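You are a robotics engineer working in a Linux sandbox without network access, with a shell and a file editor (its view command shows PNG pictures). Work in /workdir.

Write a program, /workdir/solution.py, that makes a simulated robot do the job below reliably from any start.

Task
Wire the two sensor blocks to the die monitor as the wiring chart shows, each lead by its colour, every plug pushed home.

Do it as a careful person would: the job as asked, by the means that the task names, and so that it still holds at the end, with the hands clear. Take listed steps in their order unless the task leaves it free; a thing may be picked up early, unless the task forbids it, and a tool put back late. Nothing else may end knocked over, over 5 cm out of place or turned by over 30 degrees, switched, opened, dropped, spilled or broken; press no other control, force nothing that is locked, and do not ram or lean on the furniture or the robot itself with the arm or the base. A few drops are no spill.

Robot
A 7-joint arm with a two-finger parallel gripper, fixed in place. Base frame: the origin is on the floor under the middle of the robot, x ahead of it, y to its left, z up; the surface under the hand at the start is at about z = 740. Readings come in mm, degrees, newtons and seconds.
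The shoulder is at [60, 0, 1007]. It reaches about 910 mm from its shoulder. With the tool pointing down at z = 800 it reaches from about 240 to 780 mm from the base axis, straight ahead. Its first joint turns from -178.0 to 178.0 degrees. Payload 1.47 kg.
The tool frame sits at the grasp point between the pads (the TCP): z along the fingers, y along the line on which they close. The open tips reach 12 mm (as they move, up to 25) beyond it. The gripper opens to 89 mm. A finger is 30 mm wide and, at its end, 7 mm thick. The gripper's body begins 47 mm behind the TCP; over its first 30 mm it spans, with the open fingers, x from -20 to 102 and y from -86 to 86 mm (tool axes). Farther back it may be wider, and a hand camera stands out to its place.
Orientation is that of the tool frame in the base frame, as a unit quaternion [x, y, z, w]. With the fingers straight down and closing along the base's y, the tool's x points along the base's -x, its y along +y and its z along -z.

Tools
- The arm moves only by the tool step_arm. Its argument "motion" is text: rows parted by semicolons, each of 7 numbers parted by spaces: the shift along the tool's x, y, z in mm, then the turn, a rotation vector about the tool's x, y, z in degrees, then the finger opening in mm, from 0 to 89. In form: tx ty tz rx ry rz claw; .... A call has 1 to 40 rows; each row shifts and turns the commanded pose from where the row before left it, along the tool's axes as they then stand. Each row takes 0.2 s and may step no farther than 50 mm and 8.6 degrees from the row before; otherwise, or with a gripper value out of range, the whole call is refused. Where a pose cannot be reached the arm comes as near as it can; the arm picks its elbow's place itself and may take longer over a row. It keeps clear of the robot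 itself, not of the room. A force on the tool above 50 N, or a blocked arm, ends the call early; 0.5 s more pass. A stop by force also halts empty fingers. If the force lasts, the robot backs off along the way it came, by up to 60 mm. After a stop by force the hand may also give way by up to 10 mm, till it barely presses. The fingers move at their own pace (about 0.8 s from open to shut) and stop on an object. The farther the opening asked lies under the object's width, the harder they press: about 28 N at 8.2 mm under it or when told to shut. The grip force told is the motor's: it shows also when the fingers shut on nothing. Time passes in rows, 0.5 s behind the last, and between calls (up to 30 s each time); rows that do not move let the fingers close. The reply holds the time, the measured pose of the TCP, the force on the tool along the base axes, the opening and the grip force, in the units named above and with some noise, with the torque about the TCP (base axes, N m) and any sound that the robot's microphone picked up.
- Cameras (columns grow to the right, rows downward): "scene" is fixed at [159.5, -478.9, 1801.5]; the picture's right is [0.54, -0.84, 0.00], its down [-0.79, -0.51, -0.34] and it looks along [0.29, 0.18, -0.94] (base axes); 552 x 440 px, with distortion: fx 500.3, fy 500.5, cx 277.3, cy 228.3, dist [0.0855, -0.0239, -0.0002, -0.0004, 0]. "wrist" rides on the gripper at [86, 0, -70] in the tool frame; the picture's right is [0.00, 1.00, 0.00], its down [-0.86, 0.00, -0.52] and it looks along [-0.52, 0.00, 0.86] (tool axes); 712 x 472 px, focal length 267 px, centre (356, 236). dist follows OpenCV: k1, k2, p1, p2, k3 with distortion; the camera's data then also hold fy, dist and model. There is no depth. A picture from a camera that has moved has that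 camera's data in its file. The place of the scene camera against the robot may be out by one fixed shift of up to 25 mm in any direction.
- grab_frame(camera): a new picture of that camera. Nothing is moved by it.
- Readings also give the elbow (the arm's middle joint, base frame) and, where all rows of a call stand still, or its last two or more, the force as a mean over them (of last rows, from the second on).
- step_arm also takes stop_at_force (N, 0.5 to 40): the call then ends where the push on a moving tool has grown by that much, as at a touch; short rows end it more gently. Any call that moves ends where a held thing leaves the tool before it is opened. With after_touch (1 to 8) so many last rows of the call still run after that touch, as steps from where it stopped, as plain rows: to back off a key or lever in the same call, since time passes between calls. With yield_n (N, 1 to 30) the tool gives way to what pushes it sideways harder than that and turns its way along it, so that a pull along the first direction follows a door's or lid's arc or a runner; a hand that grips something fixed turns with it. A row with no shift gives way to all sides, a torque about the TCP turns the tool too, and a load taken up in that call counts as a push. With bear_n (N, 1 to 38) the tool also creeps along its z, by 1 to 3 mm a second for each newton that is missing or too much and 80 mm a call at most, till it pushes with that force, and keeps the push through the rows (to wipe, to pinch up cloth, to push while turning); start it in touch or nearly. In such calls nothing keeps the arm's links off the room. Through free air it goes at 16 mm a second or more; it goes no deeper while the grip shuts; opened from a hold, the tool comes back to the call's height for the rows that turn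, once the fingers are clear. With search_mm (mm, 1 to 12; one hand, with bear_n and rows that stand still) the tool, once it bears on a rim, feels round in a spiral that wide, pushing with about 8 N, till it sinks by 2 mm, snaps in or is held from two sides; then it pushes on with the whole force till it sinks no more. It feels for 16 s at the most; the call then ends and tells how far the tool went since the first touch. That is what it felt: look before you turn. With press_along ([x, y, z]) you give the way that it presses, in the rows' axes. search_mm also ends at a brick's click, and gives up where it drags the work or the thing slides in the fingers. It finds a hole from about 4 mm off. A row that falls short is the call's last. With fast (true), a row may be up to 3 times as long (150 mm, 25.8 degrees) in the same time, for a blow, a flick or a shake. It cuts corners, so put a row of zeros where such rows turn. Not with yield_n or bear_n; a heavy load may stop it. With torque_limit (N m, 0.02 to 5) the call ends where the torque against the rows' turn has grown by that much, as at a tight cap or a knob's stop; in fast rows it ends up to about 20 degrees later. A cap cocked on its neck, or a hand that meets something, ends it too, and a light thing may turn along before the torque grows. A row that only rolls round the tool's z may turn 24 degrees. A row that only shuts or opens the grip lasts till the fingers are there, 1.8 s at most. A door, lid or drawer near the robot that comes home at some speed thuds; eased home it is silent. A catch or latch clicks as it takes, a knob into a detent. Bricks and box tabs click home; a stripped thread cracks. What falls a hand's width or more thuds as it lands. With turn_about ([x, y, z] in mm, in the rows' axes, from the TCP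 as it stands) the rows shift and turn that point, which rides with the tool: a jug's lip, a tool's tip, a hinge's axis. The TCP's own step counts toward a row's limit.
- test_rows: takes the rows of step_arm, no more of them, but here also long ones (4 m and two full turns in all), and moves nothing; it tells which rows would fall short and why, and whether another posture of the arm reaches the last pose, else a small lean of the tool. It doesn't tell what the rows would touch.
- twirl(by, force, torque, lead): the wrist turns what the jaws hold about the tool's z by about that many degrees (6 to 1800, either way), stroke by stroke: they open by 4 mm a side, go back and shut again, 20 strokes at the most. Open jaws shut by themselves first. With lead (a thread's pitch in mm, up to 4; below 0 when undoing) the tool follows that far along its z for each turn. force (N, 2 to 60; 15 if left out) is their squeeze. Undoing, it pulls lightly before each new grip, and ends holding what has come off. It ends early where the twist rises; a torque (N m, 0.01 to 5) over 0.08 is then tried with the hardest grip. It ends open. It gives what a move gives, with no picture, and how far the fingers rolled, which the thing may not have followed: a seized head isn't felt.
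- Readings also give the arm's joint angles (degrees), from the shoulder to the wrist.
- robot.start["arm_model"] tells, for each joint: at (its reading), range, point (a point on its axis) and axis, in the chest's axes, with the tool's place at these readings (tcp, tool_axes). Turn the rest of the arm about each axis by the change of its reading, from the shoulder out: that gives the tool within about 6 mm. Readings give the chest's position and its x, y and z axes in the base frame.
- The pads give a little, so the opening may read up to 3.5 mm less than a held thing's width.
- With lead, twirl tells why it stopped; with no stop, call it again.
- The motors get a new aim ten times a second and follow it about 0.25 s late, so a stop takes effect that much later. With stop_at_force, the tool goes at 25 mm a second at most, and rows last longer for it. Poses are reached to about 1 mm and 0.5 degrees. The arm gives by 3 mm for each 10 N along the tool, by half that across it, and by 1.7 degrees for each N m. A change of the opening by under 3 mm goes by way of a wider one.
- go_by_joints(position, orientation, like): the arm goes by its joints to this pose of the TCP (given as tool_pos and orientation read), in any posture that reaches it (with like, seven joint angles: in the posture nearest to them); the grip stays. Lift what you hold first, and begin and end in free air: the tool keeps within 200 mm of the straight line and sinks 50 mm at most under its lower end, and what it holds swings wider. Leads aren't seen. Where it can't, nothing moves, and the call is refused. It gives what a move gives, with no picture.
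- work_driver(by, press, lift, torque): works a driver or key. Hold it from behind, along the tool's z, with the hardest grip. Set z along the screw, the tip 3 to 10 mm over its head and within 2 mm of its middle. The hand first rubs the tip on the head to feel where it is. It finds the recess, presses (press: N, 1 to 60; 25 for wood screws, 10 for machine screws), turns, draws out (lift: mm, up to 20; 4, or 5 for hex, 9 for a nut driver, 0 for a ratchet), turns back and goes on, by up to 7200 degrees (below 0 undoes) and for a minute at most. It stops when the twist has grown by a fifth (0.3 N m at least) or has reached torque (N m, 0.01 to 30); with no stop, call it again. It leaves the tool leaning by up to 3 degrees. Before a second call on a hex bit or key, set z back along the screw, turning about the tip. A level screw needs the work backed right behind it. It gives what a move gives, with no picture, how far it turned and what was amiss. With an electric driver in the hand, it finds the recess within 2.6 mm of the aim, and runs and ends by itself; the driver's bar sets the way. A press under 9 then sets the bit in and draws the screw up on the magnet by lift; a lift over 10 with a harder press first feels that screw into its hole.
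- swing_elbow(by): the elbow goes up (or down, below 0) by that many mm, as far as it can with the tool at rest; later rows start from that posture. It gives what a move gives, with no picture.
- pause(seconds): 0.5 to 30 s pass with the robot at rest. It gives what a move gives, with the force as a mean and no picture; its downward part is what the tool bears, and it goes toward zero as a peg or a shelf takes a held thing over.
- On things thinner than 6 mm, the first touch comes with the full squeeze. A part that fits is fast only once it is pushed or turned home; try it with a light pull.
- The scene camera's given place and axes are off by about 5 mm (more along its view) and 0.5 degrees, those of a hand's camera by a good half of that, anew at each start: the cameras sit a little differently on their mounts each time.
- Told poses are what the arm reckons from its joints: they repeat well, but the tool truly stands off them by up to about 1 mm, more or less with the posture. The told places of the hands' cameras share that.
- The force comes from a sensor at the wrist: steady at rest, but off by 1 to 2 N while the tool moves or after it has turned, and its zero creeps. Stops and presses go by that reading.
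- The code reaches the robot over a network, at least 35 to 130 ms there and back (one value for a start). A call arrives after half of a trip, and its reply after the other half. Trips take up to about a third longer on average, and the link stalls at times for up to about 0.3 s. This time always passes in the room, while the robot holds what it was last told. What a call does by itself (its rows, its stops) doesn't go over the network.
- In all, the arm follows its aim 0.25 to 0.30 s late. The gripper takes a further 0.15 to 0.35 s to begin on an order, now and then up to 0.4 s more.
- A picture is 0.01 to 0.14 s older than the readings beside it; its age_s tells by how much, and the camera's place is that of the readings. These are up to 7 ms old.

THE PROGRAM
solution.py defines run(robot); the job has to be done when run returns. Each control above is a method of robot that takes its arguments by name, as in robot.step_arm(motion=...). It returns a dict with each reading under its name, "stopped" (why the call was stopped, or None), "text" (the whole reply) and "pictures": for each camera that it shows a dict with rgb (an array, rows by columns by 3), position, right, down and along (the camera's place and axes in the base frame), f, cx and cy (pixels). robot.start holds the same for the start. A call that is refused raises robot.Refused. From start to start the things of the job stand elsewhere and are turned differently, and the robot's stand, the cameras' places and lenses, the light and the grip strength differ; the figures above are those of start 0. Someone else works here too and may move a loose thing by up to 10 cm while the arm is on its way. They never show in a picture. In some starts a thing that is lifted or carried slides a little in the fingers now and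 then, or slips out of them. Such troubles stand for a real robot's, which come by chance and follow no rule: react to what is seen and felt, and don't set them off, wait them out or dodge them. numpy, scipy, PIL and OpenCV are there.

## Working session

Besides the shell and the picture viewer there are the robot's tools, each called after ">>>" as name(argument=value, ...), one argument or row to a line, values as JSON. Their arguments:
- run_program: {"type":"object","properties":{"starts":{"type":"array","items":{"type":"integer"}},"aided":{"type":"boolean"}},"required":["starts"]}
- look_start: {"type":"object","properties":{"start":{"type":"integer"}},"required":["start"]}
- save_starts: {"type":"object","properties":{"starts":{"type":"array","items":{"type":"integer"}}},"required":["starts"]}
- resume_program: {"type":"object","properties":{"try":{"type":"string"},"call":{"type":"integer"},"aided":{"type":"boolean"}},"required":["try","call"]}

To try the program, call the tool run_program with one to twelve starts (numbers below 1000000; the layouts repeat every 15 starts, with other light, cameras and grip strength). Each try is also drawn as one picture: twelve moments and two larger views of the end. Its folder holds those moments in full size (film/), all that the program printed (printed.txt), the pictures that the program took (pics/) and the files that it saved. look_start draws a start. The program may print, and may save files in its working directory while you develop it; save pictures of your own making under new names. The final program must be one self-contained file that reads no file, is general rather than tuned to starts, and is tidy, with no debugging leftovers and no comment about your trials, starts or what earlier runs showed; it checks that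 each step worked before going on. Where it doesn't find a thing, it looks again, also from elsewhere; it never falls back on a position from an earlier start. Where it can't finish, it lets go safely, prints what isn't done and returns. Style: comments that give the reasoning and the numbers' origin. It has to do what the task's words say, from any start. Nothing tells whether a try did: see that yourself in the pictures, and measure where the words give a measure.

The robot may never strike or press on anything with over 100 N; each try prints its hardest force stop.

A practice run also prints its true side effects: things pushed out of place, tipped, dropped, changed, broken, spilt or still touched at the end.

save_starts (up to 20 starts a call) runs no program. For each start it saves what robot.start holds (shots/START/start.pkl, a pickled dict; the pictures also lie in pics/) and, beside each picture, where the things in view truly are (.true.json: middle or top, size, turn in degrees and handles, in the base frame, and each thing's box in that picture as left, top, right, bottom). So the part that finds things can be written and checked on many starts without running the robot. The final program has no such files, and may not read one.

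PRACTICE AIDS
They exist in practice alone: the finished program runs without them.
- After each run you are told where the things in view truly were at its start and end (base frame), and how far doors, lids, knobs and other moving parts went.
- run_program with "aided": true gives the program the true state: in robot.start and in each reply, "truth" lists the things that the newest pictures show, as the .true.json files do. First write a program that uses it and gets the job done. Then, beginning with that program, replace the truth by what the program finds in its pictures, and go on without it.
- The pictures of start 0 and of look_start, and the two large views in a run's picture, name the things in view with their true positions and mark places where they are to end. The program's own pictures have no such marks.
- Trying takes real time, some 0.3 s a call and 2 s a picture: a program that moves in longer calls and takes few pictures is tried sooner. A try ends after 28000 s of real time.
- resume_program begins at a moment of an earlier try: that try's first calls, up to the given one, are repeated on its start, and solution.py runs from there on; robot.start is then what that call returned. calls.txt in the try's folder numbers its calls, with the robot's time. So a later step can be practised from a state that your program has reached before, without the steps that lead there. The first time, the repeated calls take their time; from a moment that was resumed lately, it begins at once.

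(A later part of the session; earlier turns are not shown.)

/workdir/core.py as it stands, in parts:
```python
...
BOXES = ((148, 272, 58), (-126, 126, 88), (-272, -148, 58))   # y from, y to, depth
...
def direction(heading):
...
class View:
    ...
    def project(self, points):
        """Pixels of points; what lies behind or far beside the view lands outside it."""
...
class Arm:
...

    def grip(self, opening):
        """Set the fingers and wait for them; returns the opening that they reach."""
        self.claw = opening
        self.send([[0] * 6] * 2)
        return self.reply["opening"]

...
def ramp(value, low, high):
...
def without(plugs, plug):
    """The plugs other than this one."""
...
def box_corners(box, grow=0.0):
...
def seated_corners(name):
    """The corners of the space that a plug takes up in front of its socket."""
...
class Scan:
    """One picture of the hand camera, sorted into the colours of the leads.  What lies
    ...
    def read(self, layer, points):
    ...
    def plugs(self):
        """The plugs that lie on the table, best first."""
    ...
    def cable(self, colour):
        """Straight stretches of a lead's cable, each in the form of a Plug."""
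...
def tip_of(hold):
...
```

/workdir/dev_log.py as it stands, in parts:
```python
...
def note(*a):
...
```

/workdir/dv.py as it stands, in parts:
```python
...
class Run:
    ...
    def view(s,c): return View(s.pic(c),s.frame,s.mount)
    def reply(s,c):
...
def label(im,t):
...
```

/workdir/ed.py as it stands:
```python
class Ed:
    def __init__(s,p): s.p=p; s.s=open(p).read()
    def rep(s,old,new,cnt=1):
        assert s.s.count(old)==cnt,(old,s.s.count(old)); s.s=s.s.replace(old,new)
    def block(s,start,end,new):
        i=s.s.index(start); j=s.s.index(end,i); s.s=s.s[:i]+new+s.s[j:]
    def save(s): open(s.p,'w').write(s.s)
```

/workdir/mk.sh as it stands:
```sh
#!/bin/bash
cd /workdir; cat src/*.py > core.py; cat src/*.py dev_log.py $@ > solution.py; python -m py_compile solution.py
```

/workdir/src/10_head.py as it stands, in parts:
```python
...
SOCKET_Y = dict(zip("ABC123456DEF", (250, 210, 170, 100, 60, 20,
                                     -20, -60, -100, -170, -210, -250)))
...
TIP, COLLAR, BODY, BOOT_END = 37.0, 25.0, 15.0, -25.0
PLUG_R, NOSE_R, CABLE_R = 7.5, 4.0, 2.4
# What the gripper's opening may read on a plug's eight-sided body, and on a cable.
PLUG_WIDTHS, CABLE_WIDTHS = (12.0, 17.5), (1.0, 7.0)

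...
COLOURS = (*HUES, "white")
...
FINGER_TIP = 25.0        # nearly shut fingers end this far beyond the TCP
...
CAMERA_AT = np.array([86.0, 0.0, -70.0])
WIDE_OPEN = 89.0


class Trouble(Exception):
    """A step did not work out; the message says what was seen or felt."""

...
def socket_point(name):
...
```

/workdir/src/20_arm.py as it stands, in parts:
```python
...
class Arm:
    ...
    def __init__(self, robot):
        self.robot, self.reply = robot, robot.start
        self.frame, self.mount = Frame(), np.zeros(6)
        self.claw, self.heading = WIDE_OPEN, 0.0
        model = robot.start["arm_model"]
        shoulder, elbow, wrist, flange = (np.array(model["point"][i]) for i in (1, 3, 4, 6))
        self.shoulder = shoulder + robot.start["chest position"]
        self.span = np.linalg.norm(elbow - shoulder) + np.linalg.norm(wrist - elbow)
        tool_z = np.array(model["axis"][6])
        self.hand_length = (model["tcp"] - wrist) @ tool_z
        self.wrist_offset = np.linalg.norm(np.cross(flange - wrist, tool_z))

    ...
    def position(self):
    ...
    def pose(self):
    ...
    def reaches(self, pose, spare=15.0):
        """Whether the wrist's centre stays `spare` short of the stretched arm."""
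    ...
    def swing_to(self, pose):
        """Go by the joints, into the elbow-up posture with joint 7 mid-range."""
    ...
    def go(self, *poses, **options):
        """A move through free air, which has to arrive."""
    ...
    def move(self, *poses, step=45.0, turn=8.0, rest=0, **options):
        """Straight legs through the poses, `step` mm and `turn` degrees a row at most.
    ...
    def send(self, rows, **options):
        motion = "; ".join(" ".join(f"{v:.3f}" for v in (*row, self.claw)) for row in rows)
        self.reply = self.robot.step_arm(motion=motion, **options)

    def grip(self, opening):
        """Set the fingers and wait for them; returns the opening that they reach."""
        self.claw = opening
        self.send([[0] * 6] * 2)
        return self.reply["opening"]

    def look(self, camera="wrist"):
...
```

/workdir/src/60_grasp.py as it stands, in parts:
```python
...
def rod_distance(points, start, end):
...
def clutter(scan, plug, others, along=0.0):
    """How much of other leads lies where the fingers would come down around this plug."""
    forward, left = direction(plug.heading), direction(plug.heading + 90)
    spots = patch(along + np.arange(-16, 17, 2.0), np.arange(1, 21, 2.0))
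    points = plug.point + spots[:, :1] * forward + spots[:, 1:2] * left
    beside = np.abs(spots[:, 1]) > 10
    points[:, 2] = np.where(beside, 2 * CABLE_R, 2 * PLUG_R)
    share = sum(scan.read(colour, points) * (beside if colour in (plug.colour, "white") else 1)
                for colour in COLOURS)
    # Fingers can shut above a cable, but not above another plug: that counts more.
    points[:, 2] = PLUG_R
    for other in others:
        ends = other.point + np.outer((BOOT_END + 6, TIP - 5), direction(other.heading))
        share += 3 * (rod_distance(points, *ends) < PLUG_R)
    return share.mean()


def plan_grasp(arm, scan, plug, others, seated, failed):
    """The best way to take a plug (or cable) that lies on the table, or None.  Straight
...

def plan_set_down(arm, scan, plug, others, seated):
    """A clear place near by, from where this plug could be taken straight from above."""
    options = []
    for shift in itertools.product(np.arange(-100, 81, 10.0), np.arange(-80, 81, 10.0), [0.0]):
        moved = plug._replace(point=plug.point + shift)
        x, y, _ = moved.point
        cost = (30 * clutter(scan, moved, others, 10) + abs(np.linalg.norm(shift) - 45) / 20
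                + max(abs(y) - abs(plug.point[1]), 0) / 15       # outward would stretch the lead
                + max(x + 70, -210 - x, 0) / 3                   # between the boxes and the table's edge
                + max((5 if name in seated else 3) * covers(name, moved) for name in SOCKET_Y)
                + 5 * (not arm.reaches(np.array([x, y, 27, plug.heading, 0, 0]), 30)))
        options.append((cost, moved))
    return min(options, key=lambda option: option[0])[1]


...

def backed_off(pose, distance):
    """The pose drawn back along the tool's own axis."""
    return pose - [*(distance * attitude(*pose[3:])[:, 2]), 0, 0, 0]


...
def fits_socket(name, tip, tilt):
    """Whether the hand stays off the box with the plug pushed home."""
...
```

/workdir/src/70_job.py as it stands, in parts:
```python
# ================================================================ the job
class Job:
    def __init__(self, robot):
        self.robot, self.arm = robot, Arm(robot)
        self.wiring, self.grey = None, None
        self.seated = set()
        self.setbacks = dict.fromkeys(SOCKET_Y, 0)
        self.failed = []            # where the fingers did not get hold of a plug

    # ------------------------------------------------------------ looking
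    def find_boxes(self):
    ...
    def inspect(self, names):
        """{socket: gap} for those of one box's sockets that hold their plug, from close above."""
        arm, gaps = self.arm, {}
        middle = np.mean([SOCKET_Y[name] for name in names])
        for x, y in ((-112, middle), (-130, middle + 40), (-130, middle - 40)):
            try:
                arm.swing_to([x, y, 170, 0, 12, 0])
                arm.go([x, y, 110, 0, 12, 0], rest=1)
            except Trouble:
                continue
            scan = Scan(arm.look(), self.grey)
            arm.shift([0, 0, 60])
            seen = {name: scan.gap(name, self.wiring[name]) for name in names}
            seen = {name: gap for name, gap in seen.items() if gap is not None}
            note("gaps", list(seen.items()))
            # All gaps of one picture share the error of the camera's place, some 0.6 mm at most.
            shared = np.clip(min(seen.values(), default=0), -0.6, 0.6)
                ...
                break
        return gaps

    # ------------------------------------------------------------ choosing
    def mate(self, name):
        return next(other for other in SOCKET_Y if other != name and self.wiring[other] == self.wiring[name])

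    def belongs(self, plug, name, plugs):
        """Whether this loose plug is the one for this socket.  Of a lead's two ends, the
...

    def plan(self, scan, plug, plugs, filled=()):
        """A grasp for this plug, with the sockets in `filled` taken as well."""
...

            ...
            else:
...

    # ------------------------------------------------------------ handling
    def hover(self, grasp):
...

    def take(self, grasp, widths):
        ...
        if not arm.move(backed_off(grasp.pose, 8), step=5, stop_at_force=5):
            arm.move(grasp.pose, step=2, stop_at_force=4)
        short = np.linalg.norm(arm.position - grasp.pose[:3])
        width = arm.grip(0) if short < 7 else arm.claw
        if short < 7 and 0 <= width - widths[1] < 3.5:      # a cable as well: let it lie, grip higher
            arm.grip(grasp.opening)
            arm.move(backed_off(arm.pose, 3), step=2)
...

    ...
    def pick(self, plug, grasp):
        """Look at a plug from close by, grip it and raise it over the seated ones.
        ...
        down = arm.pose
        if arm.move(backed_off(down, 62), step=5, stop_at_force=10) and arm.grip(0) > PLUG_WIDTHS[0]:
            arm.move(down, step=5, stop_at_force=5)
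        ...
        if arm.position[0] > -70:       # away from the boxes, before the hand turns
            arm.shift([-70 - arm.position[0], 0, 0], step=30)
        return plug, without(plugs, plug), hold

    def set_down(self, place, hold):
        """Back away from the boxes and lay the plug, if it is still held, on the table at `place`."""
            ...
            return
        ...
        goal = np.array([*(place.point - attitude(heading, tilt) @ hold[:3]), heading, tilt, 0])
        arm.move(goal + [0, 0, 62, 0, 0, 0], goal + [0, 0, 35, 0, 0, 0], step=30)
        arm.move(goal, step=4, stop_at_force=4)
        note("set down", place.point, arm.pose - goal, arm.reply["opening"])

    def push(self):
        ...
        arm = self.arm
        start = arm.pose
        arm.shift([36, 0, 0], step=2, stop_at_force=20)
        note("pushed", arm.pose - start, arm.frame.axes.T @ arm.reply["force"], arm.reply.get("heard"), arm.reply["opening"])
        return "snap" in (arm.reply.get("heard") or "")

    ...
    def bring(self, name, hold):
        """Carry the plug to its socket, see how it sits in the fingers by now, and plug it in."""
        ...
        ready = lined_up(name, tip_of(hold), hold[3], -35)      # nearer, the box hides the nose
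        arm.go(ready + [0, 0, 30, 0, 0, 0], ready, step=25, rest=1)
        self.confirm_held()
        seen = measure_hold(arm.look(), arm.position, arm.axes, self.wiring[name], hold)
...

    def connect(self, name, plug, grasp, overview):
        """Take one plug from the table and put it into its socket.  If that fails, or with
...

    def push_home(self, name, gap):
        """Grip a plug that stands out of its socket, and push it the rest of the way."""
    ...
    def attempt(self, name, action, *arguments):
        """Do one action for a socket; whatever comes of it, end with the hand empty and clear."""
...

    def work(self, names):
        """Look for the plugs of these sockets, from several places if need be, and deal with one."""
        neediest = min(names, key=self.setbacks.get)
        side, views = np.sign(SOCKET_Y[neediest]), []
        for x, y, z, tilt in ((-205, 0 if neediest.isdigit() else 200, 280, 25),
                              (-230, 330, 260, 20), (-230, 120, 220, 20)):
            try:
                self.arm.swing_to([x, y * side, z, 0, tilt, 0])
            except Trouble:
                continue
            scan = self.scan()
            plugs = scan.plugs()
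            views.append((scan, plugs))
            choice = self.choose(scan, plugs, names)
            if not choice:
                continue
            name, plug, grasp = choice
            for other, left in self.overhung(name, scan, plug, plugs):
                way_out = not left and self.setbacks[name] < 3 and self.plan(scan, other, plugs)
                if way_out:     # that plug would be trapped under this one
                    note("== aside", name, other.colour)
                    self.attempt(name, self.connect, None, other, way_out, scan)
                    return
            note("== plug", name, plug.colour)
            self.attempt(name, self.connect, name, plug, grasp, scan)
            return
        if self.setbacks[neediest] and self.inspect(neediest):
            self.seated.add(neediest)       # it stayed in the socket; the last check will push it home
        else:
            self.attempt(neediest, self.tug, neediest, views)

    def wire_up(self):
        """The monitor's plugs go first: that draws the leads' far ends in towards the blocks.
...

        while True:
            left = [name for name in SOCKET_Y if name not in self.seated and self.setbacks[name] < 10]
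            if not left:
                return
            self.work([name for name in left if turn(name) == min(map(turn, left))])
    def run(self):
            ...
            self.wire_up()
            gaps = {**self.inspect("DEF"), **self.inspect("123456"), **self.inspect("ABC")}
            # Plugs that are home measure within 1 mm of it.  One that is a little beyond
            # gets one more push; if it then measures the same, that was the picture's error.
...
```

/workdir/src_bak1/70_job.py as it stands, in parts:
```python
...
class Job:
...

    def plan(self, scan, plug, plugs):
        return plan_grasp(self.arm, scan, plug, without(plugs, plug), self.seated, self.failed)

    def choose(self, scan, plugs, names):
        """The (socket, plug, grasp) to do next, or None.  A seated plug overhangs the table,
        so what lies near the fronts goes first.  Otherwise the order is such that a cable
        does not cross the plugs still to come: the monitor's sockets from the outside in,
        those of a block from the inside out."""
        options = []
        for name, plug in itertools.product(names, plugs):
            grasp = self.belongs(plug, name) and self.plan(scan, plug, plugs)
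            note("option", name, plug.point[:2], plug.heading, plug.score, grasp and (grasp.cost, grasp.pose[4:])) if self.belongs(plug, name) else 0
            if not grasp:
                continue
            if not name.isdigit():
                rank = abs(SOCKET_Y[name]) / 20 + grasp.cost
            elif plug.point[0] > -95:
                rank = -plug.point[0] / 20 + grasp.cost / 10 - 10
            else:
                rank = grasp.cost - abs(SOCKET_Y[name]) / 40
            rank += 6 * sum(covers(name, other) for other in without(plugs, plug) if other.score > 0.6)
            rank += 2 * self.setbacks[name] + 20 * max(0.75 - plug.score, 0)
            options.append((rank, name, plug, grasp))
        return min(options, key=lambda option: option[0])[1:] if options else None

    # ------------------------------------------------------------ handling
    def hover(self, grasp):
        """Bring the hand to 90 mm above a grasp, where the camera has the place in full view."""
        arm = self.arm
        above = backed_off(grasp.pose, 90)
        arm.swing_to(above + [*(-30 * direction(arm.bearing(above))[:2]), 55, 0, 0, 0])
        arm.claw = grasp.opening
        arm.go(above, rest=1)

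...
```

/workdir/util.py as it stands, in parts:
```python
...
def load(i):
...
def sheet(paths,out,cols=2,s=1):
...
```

```bash
cd /workdir && python - <<'EOF'
from ed import Ed
e=Ed('src/10_head.py')
e.rep('(12.0, 17.5), (1.0, 7.0)','(12.0, 16.0), (1.0, 7.0)')
e.save()

e=Ed('src/20_arm.py')
e.rep('''        self.claw, self.heading = WIDE_OPEN, 0.0
''','''        self.claw, self.heading = WIDE_OPEN, 0.0
        self.sounds = ""
''')
e.rep('''        self.reply = self.robot.step_arm(motion=motion, **options)
''','''        self.reply = self.robot.step_arm(motion=motion, **options)
        self.sounds += f" {self.reply.get('heard')}"

    def heard(self, sound):
        """Whether this sound has come since it was last asked for."""
        before, self.sounds = self.sounds, self.sounds.replace(sound, "")
        return before != self.sounds
''')
e.save()

e=Ed('src/60_grasp.py')
e.rep('''    share = sum(scan.read(colour, points) * (beside if colour in (plug.colour, "white") else 1)
                for colour in COLOURS)
''','''    counts = {"white": beside | (spots[:, 0] < BODY - 2), plug.colour: beside}     # the collar shines
    share = sum(scan.read(colour, points) * counts.get(colour, 1) for colour in COLOURS)
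''')
e.block('def plan_set_down(','def backed_off(','''def cable_path(name, other_end):
    """Roughly where a cable comes to lie once its plug is in this socket: it runs straight
    out for 90 mm, then bows away from the boxes on its way to the lead's other end."""
    y = SOCKET_Y[name]
    bow = (min(other_end[0] - 10, -160), y + np.clip((other_end[1] - y) / 2, -110, 110), PLUG_R)
    return np.array([(0, y, PLUG_R), (-90, y, PLUG_R), bow])


def burial(plug, path):
    """How likely a cable along this path is to get in the way of gripping the plug, from 0 to 1.
    The fingers need 20 mm around the plug's middle, and the path is good to some 30 mm."""
    return ramp(-min(rod_distance(plug.point, a, b) for a, b in zip(path, path[1:])), -55, -25)


def plan_set_down(arm, scan, plug, others, paths):
    """A clear place near by, off these cable paths, from where this plug could be taken
    straight from above."""
    options = []
    for shift in itertools.product(np.arange(-120, 81, 10.0), np.arange(-110, 111, 10.0), [0.0]):
        moved = plug._replace(point=plug.point + shift)
        x, y, _ = moved.point
        cost = (30 * clutter(scan, moved, others, 10) + 6 * sum(burial(moved, path) for path in paths)
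                + abs(np.linalg.norm(shift) - 45) / 25
                + max(abs(y) - max(abs(plug.point[1]), 100), 0) / 15     # outward would stretch the lead
                + max(x + 90, -210 - x, 0) / 3                           # between boxes and table's edge
                + 5 * (not arm.reaches(np.array([x, y, 27, plug.heading, 0, 0]), 30)))
        options.append((cost, moved))
    return min(options, key=lambda option: option[0])[1]


''')
e.save()

e=Ed('src/70_job.py')
e.rep('''class Job:
''','''# One way to go on: `grasp` is None where the plug first has to be drawn out by its cable.
Option = namedtuple("Option", "rank name plug grasp scan plugs")


class Job:
''')
e.block('    def plan(self, scan, plug, plugs, filled=()):','    # ------------------------------------------------------------ handling','''    def plan(self, scan, plug, plugs):
        return plan_grasp(self.arm, scan, plug, without(plugs, plug), self.seated, self.failed)

    def path(self, name, plugs):
        """Where the cable from this socket will lie."""
        mate = self.mate(name)
        if mate in self.seated:
            return np.r_[cable_path(name, socket_point(mate)), [(-110, SOCKET_Y[mate], PLUG_R)]]
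        ends = [plug.point for plug in plugs if self.belongs(plug, mate, plugs)]
        return cable_path(name, ends[0] if ends else (-150, 1.5 * SOCKET_Y[mate]))

    def options(self, scan, plugs, names):
        """What could be done next for these sockets.  A plugged-in cable arches over the
        table, so the plug to take first is the one that the others would bury, and that
        buries none of them itself."""
        paths = {name: self.path(name, plugs) for name in names}
        for name, plug in itertools.product(names, plugs):
            if not self.belongs(plug, name, plugs):
                continue
            # Above a cost of 3 another lead is near the fingers, above 10 right under them.
            # After a setback, every second try is by the cable unless the plug lies clear.
            grasp, setbacks = self.plan(scan, plug, plugs), self.setbacks[name]
            if grasp and grasp.cost > (3 if setbacks % 2 and self.failed else 10 + setbacks):
                grasp = None
            buries = sum(burial(other, paths[name]) for other in plugs
                         if other.colour != plug.colour and other.score > 0.6)
            buried = sum(burial(plug, paths[other]) for other in names if other != name)
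            rank = (8 * (buries - buried) + (grasp.cost / 2 if grasp else 6) + 1.5 * setbacks
                    + 30 * max(0.75 - plug.score, 0) + plug.point[0] / -100)
            note("option", name, plug.point[:2], plug.heading, plug.score, buries, buried, rank, grasp and (grasp.cost, grasp.pose[4:]))
            yield Option(rank, name, plug, grasp, scan, plugs)

''')
e.rep('''        width = arm.grip(0) if short < 7 else arm.claw
        if short < 7 and 0 <= width - widths[1] < 3.5:      # a cable as well: let it lie, grip higher
''','''        width = arm.grip(0) if short < 7 or widths == CABLE_WIDTHS else arm.claw    # a cable may lie high
        if short < 7 and 0 <= width - widths[1] < 5:        # a cable as well: let it lie, grip higher
''')
e.rep('''        if arm.move(backed_off(down, 62), step=5, stop_at_force=10) and''','''        if arm.move(backed_off(down, 62), step=5, stop_at_force=SNAG) and''')
e.rep('''            arm.shift([-70 - arm.position[0], 0, 0], step=30)
''','''            arm.shift([-70 - arm.position[0], 0, 0], step=5, stop_at_force=SNAG)
''')
e.rep('''        arm.move(goal + [0, 0, 62, 0, 0, 0], goal + [0, 0, 35, 0, 0, 0], step=30)
        arm.move(goal, step=4, stop_at_force=4)
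''','''        arm.move(goal + [0, 0, 62, 0, 0, 0], step=10, stop_at_force=SNAG)
        arm.shift([0, 0, goal[2] - arm.position[2]], step=4, stop_at_force=4)
''')
e.rep('''        arm.go(ready + [0, 0, 30, 0, 0, 0], ready, step=25, rest=1)
''','''        arm.go(ready + [0, 0, 30, 0, 0, 0], ready, step=10, rest=1, stop_at_force=SNAG)
''')
e.block('    def connect(self, name, plug, grasp, overview):','    def push_home(','''    def connect(self, option, aside=False):
        """Take one plug from the table and put it into its socket.  If that fails, or if it
        is only to be put `aside`, lay it down where no other cable will come."""
        plug, others, hold = self.pick(option.plug, option.grasp)
        name = option.name
        # Held by its rear end, or within 1.5 mm of the fingers' ends, a plug gives way when pushed.
        firm = hold[0] < BODY - 2 and hold[2] < FINGER_TIP - 1.5
        try:
            if firm and not aside and fits_socket(name, tip_of(hold), hold[3]):
                self.bring(name, hold)
                self.seated.add(name)
        finally:
            if name not in self.seated:
                paths = [self.path(other, option.plugs) for other in SOCKET_Y if other != name
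                         and (other in self.seated or other.isdigit() == name.isdigit())]
                self.set_down(plan_set_down(self.arm, option.scan, plug, others, paths), hold)

''')
e.block('    def work(self, names):','    def wire_up(self):','''    def work(self, names):
        """Look for the plugs of these sockets, from several places if need be, and deal with one."""
        neediest = min(names, key=self.setbacks.get)
        side, views, options = np.sign(SOCKET_Y[neediest]), [], []
        for x, y, z, tilt in ((-205, 0 if neediest.isdigit() else 200, 280, 25),
                              (-230, 330, 260, 20), (-230, 120, 220, 20)):
            try:
                self.arm.swing_to([x, y * side, z, 0, tilt, 0])
            except Trouble:
                continue
            scan = self.scan()
            views.append((scan, scan.plugs()))
            options = sorted([*options, *self.options(*views[-1], names)], key=lambda option: option.rank)
            if options and options[0].plug.score > 0.7:
                break
        best = options[0] if options else None
        name = best.name if best else neediest
        if best and best.grasp:
            # Where two plugs lie in each other's way, one is put aside first.
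            path = self.path(name, best.plugs)
            in_the_way = [option for option in options if option.name != name and option.grasp
                          and burial(option.plug, path) > 0.7 and self.setbacks[option.name] < 2]
            best = (in_the_way or [best])[0]
            note("== aside" if in_the_way else "== plug", best.name, best.plug.colour)
            self.attempt(best.name, self.connect, best, bool(in_the_way))
        elif self.setbacks[name] and self.inspect(name):
            self.seated.add(name)       # it stayed in the socket; the last check will push it home
        else:
            self.attempt(name, self.tug, name, views)

''')
e.rep('''        while True:
            left =''','''        while True:
            if self.arm.heard("pop"):       # a plug has been pulled out
                self.seated = set(self.inspect_all())
            left =''')
e.rep('''            gaps = {**self.inspect("DEF"), **self.inspect("123456"), **self.inspect("ABC")}
''','''            gaps = self.inspect_all()
''')
e.rep('''        return gaps

''','''        return gaps

    def inspect_all(self):
        return {**self.inspect("DEF"), **self.inspect("123456"), **self.inspect("ABC")}

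''')
e.rep('''        return "snap" in (arm.reply.get("heard") or "")''','''        return arm.heard("snap")''')
e.rep('''        start = arm.pose
        arm.shift([36, 0, 0], step=2, stop_at_force=20)''','''        start = arm.pose
        arm.heard("snap")
        arm.shift([36, 0, 0], step=2, stop_at_force=20)''')
e.rep('''stop_at_force=4)
        note("tugged"''','''stop_at_force=4)
        note("tugged"''')
e.save()
e=Ed('src/10_head.py')
e.rep('''WIDE_OPEN = 89.0
''','''WIDE_OPEN = 89.0
# A loose lead drags with under 1 N and the force reading drifts by 2 N in motion,
# while 9 N pull a plug out of its socket.  So this much (N) means a snag.
SNAG = 5.0
''')
e.save()
EOF
./mk.sh; grep -n "heard\|covers\|overhung" src/*.py
```

```text
src/20_arm.py:100:        self.sounds += f" {self.reply.get('heard')}"
src/20_arm.py:102:    def heard(self, sound):
src/70_job.py:225:        arm.heard("snap")
src/70_job.py:227:        note("pushed", arm.pose - start, arm.frame.axes.T @ arm.reply["force"], arm.reply.get("heard"), arm.reply["opening"])
src/70_job.py:228:        return arm.heard("snap")
src/70_job.py:406:            if self.arm.heard("pop"):       # a plug has been pulled out
```

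```bash
cd /workdir && python - <<'EOF'
from ed import Ed
e=Ed('src/20_arm.py')
e.rep('''        self.sounds = ""
''','''        self.popped = False         # whether a plug was heard to come out of its socket
''')
e.block('''        self.sounds += f''','''    def grip(''','''        self.popped |= self.heard("pop")

    def heard(self, sound):
        return sound in (self.reply.get("heard") or "")

''')
e.save()
e=Ed('src/70_job.py')
e.rep('''        arm.heard("snap")
        arm.shift''','''        arm.shift''')
e.rep('''            if self.arm.heard("pop"):       # a plug has been pulled out
                self.seated = set(self.inspect_all())
''','''            if self.arm.popped:
                self.seated, self.arm.popped = set(self.inspect_all()), False
''')
e.rep('3 if setbacks % 2 and self.failed else','3 if setbacks % 2 else')
e.save()
EOF
./mk.sh
cat > t_order.py <<'EOF'
import sys,re,pickle,time
import core
from dv import *
NOTES=[]
core.note=lambda *a: NOTES.append(a)
WIR=dict(zip("ABC123456DEF","yellow blue red yellow red blue white orange green white green orange".split()))
class Rb: 
    start=pickle.load(open('shots/0/start.pkl','rb'))
def job(r):
    j=Job(Rb); j.arm.frame=r.frame; j.arm.mount=r.mount; j.wiring=WIR; j.grey=r.grey; return j
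def draw(v,im,path,col):
    px=v.project(path).round().astype(np.int32); cv2.polylines(im,[px],False,col,1)
COL=dict(red=(255,0,0),blue=(0,120,255),green=(0,255,0),yellow=(255,255,0),white=(255,255,255),orange=(255,140,0))
if __name__=='__main__':
  ims=[]
  for a in sys.argv[1:]:
    n,c,seated,names=a.split(':'); r=Run(n); j=job(r); j.seated=set(seated); v=r.view(int(c))
    sc=Scan(v,r.grey,[box_corners(b,1.) for b in BOXES]+[seated_corners(s) for s in seated]); pl=sc.plugs()
    names=[x for x in names if x not in seated]
    NOTES.clear(); t=time.time(); op=sorted(j.options(sc,pl,names),key=lambda o:o.rank)
    print(a,round(time.time()-t,1))
    for x in sorted(NOTES,key=lambda x:x[7]): print('   ',x[1],x[2].round(),round(x[4],2),'buries',round(x[5],2),'buried',round(x[6],2),'rank',round(x[7],1),x[8] and round(x[8][0],1))
    im=v.rgb.copy()
    for nm in names: draw(v,im,j.path(nm,pl),COL[WIR[nm]])
    ims.append(label(im[:300],a))
  util.sheet(ims,'v/s.png',cols=2)
EOF
python t_order.py 013_start27:17::123456 013_start28:17::123456 013_start28:54::123456 013_start31:17::123456 013_start31:141:123456:ABC 013_start23:17::123456 013_start32:17::123456 013_start23:222:123456ABC:DEF; grep == runs/013_start31/notes.txt | head -12;grep == runs/013_start23/notes.txt | tail -8
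```

```text
013_start27:17::123456 0.1
    5 [-46.  30.] 0.89 buries 1.0 buried 2.0 rank -7.2 0.6
    6 [-45. -73.] 0.85 buries 0.0 buried 1.06 rank -5.6 4.9
    3 [-99. 110.] 0.92 buries 1.95 buried 1.75 rank 2.6 0.0
    4 [-209.  -45.] 0.85 buries 0.21 buried 0.0 rank 3.7 0.0
    2 [-152.   69.] 0.9 buries 1.59 buried 0.95 rank 6.7 0.0
    1 [-193.   52.] 0.93 buries 1.0 buried 0.0 rank 9.9 0.0
013_start28:17::123456 0.1
    1 [-38. -79.] 0.87 buries 0.52 buried 2.0 rank -8.6 5.7
    6 [-46.   9.] 0.85 buries 1.0 buried 2.0 rank -7.2 0.6
    2 [-124.   59.] 0.92 buries 1.13 buried 1.07 rank 1.7 0.0
    3 [-85.  58.] 0.88 buries 2.0 buried 1.45 rank 5.3 0.0
    5 [-225.   41.] 0.84 buries 1.0 buried 0.0 rank 10.3 0.0
    4 [-212.  -57.] 0.67 buries 0.87 buried 0.0 rank 14.2 5.4
013_start28:54::123456 0.1
    1 [-99. -80.] 0.93 buries 0.5 buried 2.5 rank -13.3 3.4
    6 [-106.  -11.] 0.83 buries 1.0 buried 1.79 rank -5.2 0.0
    2 [-124.   59.] 0.89 buries 1.0 buried 1.06 rank 0.8 0.0
    3 [-86.  58.] 0.87 buries 1.68 buried 1.44 rank 2.8 0.0
    5 [-225.   41.] 0.84 buries 1.11 buried 0.0 rank 11.1 0.0
    4 [-213.  -57.] 0.68 buries 1.5 buried 0.0 rank 18.9 5.4
013_start31:17::123456 0.1
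    3 [-99.  78.] 0.9 buries 0.27 buried 2.0 rank -12.9 0.0
    6 [-74. -74.] 0.9 buries 0.31 buried 1.08 rank -5.4 0.0
    5 [-126.  -72.] 0.93 buries 1.0 buried 1.31 rank -1.2 0.0
    2 [-28. 136.] 0.9 buries 1.0 buried 0.64 rank 6.2 6.1
    4 [-216.   35.] 0.81 buries 1.08 buried 0.0 rank 10.8 0.0
    1 [-177.   70.] 0.92 buries 1.64 buried 0.27 rank 12.7 0.0
013_start31:141:123456:ABC 0.0
    B [-109.  253.] 0.92 buries 0.0 buried 1.0 rank -5.5 2.8
    C [-105.  323.] 0.93 buries 0.0 buried 0.0 rank 1.0 0.0
    A [-201.  344.] 0.92 buries 1.0 buried 0.0 rank 10.0 0.0
013_start23:17::123456 0.1
    3 [-79.  79.] 0.92 buries 0.0 buried 2.0 rank -15.2 0.0
    4 [-151. -129.] 0.9 buries 0.76 buried 1.64 rank -3.4 4.2
    2 [-36.  75.] 0.88 buries 1.0 buried 1.0 rank 1.7 2.6
    6 [ -83. -119.] 0.9 buries 0.64 buried 0.17 rank 4.6 0.0
    5 [-160.  -59.] 0.92 buries 1.17 buried 0.76 rank 4.9 0.0
    1 [-175.   39.] 0.92 buries 2.0 buried 0.0 rank 17.8 0.0
013_start32:17::123456 0.1
    6 [-95.  36.] 0.9 buries 1.0 buried 2.0 rank -7.0 0.0
    2 [-37. -37.] 0.89 buries 1.54 buried 2.0 rank -2.2 2.1
    3 [-50.  99.] 0.91 buries 1.43 buried 1.54 rank 0.9 2.5
    5 [-158.  -68.] 0.92 buries 1.19 buried 0.78 rank 4.9 0.0
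    1 [-166.   61.] 0.92 buries 1.0 buried 0.43 rank 6.2 0.0
    4 [ -97. -129.] 0.9 buries 1.78 buried 1.19 rank 6.8 2.2
013_start23:222:123456ABC:DEF 0.0
    E [ -56. -361.] 0.94 buries 0.0 buried 0.0 rank 0.6 0.0
    D [-189. -270.] 0.9 buries 0.0 buried 0.0 rank 4.6 5.3
    F [-201. -238.] 0.94 buries 0.0 buried 0.0 rank 4.6 5.1
 18 == plug 2 red
 36 == plug 6 green
 54 == plug 1 yellow
 72 == plug 5 orange
 90 == plug 4 white
108 == plug 3 blue
126 == plug 2 red
144 == plug C red
162 == plug A yellow
180 == plug B blue
197 == plug B blue
216 == plug B blue
187 == plug B blue
205 == plug A yellow
223 == plug E green
242 == plug D white
259 == plug D white
277 == plug F orange
295 == plug D white
313 == plug F orange
```

View /workdir/v/s.png

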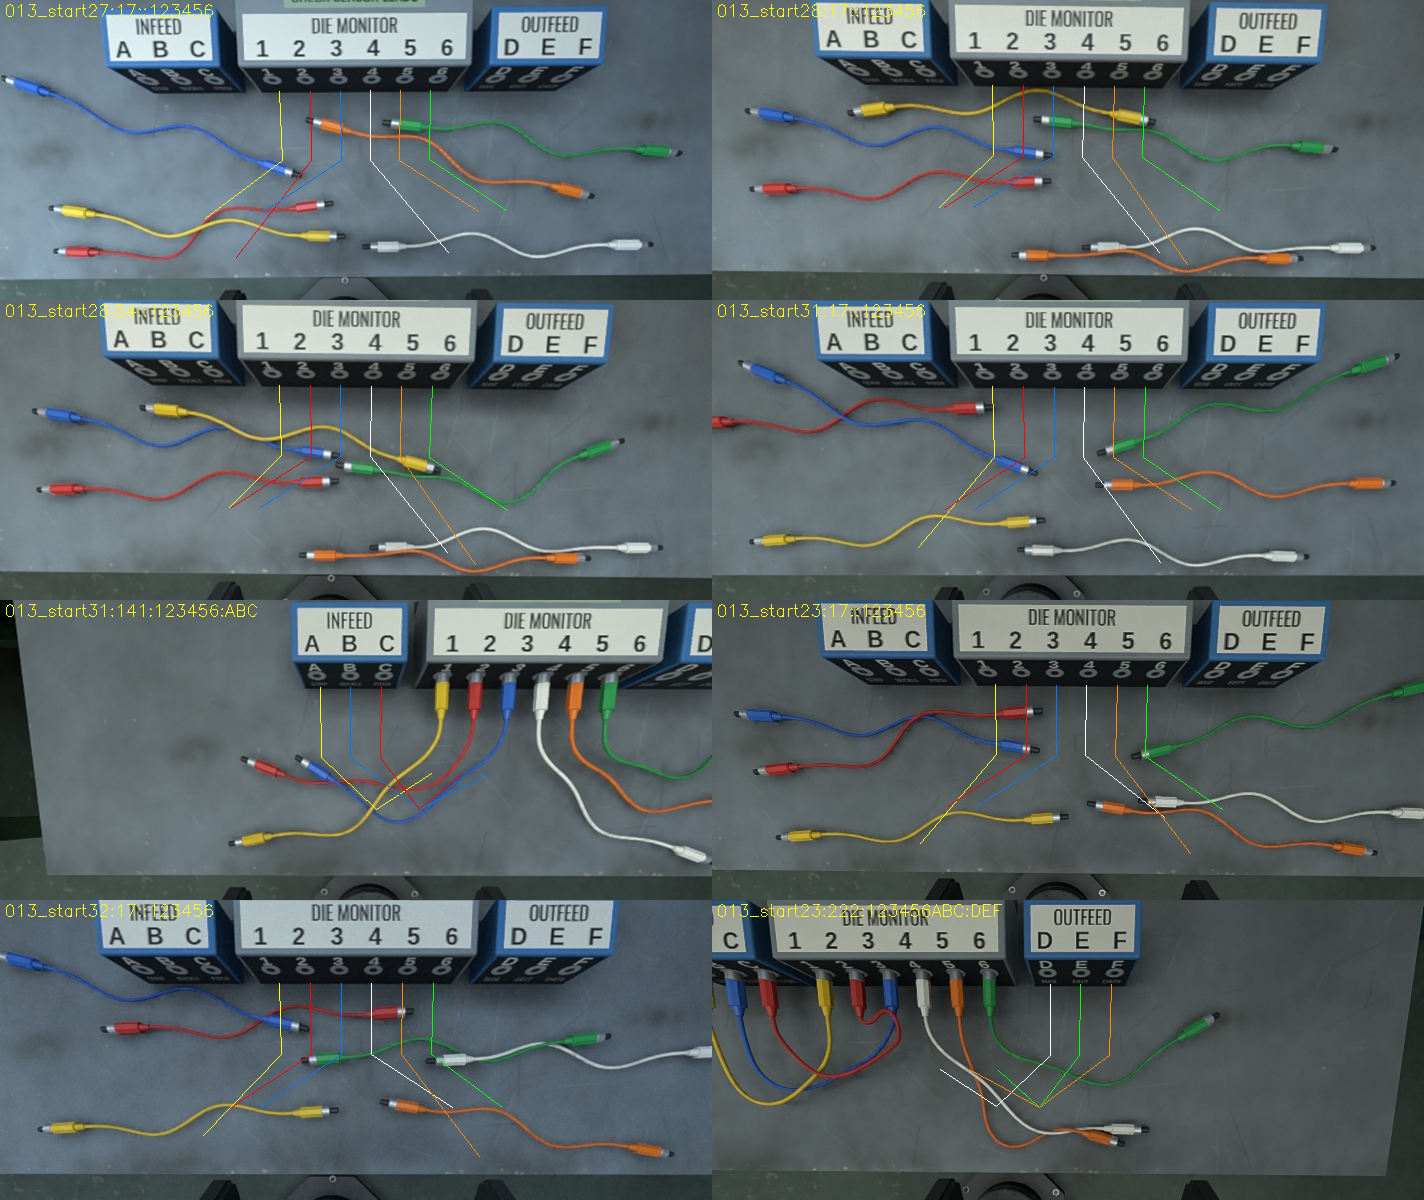

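```bash
cd /workdir && python - <<'EOF'
from ed import Ed
e=Ed('src/60_grasp.py')
e.block('def burial(plug, path):','def backed_off(','''def burial(plug, path):
    """How badly a cable along this path would hinder the grip on a plug, from 0 to 1.  The
    fingers need 20 mm around the plug's middle, and the path is good to some 30 mm.  Within
    120 mm of the boxes a cable arches stiffly; beyond, it lies on the table and gives way."""
    distance = min(rod_distance(plug.point, a, b) for a, b in zip(path, path[1:]))
    return ramp(-distance, -55, -25) * np.interp(plug.point[0], (-160, -120), (0.6, 1.0))


def plan_set_down(arm, scan, plug, others, paths):
    """A clear place near by, off these cable paths, from where this plug could be taken
    straight from above, and from where its cable does not trail over other plugs."""
    trailing = plug.point - 150 * direction(plug.heading)
    options = []
    for shift in itertools.product(np.arange(-120, 81, 10.0), np.arange(-110, 111, 10.0), [0.0]):
        moved = plug._replace(point=plug.point + shift)
        x, y, _ = moved.point
        cost = (30 * clutter(scan, moved, others, 10) + 6 * sum(burial(moved, path) for path in paths)
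                + 3 * sum(rod_distance(other.point, moved.point, trailing) < 25 for other in others)
                + abs(np.linalg.norm(shift) - 45) / 25
                + max(abs(y) - max(abs(plug.point[1]), 100), 0) / 15     # outward would stretch the lead
                + max(x + 90, -210 - x, 0) / 3                           # between boxes and table's edge
                + 5 * (not arm.reaches(np.array([x, y, 27, plug.heading, 0, 0]), 30)))
        options.append((cost, moved))
    return min(options, key=lambda option: option[0])[1]


''')
e.save()
e=Ed('src/70_job.py')
e.rep('''table, so the plug to take first is the one that the others would bury, and that
        buries none of them itself."""''','''table, so the plug to take first is one whose cable buries no other plug; of several
        such, the one that the others would bury."""''')
e.rep('''(8 * (buries - buried) + (grasp.cost''','''(10 * buries - 2 * buried + (grasp.cost''')
e.save()
EOF
./mk.sh
cat > t_order2.py <<'EOF'
# simulate the order on the first overview, with plugs only removed / moved
from t_order import *
import glob,os
seen=set(); ims=[]
for d in sorted(glob.glob('runs/01[13]_start*')):
    n=os.path.basename(d); L=int(n.split('start')[1])%15
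    if L in seen: continue
    seen.add(L); r=Run(n); j=job(r); v=r.view(17)
    sc=Scan(v,r.grey,[box_corners(b,1.) for b in BOXES]); pl=sc.plugs(); out=[]; im=v.rgb.copy()
    for step in range(12):
        names=[x for x in '123456' if x not in j.seated]
        if not names: break
        op=sorted(j.options(sc,pl,names),key=lambda o:o.rank)
        if not op: out.append('none'); break
        b=op[0]
        if not b.grasp: out.append('tug'+b.name); j.seated.add(b.name); pl=without(pl,b.plug); continue
        path=j.path(b.name,pl)
        w=[o for o in op if o.name!=b.name and o.grasp and burial(o.plug,path)>0.7 and j.setbacks[o.name]<2]
        if w:
            o=w[0]; paths=[j.path(x,pl) for x in SOCKET_Y if x!=o.name and (x in j.seated or x.isdigit())]
            t=time.time(); m=plan_set_down(j.arm,sc,o.plug,without(pl,o.plug),paths); pl=without(pl,o.plug)+[m]; j.setbacks[o.name]+=1
            out.append(f'aside{o.name}{m.point[:2].round()}({time.time()-t:.1f}s)'); cv2.arrowedLine(im,*[tuple(v.project(p).round().astype(int).tolist()) for p in (o.plug.point,m.point)],(255,0,255),1)
        else:
            out.append(f'{b.name}({sum(burial(x,path) for x in pl if x.colour!=b.plug.colour and x.score>.6):.1f})'); j.seated.add(b.name); pl=without(pl,b.plug)
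    print(L,' '.join(out)); ims.append(label(im[40:290,60:652],f'{L}: '+' '.join(o.split('(')[0].split('[')[0] for o in out)))
util.sheet(ims,'v/s.png',cols=3)
EOF
python t_order2.py
```

```text
12 6(0.0) 5(0.0) 4(0.0) 3(0.6) 2(0.0) 1(0.0)
13 1(0.5) 6(0.0) 5(0.0) 4(0.0) aside2[-164.   30.](0.9s) 3(0.0) 2(0.0)
14 6(0.0) 5(0.0) 4(0.0) aside2[-162.   26.](1.0s) 3(0.1) 1(0.0) 2(0.0)
0 4(0.2) 6(0.0) 5(0.0) aside3[-129.   39.](0.9s) 2(0.3) 1(0.0) 3(0.0)
1 3(0.2) 6(0.3) 5(0.0) 2(0.0) 1(0.0) 4(0.0)
2 2(0.0) 5(0.2) 4(0.0) none
3 3(0.1) 2(0.0) 1(0.0) 5(0.3) 6(0.0) 4(0.0)
4 5(0.0) 1(0.4) 2(0.0) 3(0.0) 6(0.0) 4(0.0)
5 6(0.2) 5(0.6) 4(0.0) 3(0.6) 2(0.0) 1(0.0)
9 3(0.0) 2(0.0) 6(0.2) 5(0.0) 4(0.0) 1(0.0)
6 6(0.0) 5(0.6) 4(0.0) 2(0.0) none
7 1(0.0) 3(0.0) 2(0.0) 6(0.5) 5(0.0) 4(0.0)
8 3(0.0) 2(0.0) 1(0.0) 6(0.4) 4(0.5) 5(0.0)
10 6(0.0) 1(0.0) 5(0.0) 4(0.0) aside2[-157.   17.](0.7s) 3(0.0) 2(0.0)
11 1(0.0) aside5[-161.  -14.](0.8s) 6(0.0) 5(0.0) 4(0.0) aside2[-176.   27.](0.7s) 3(0.0) 2(0.0)
```

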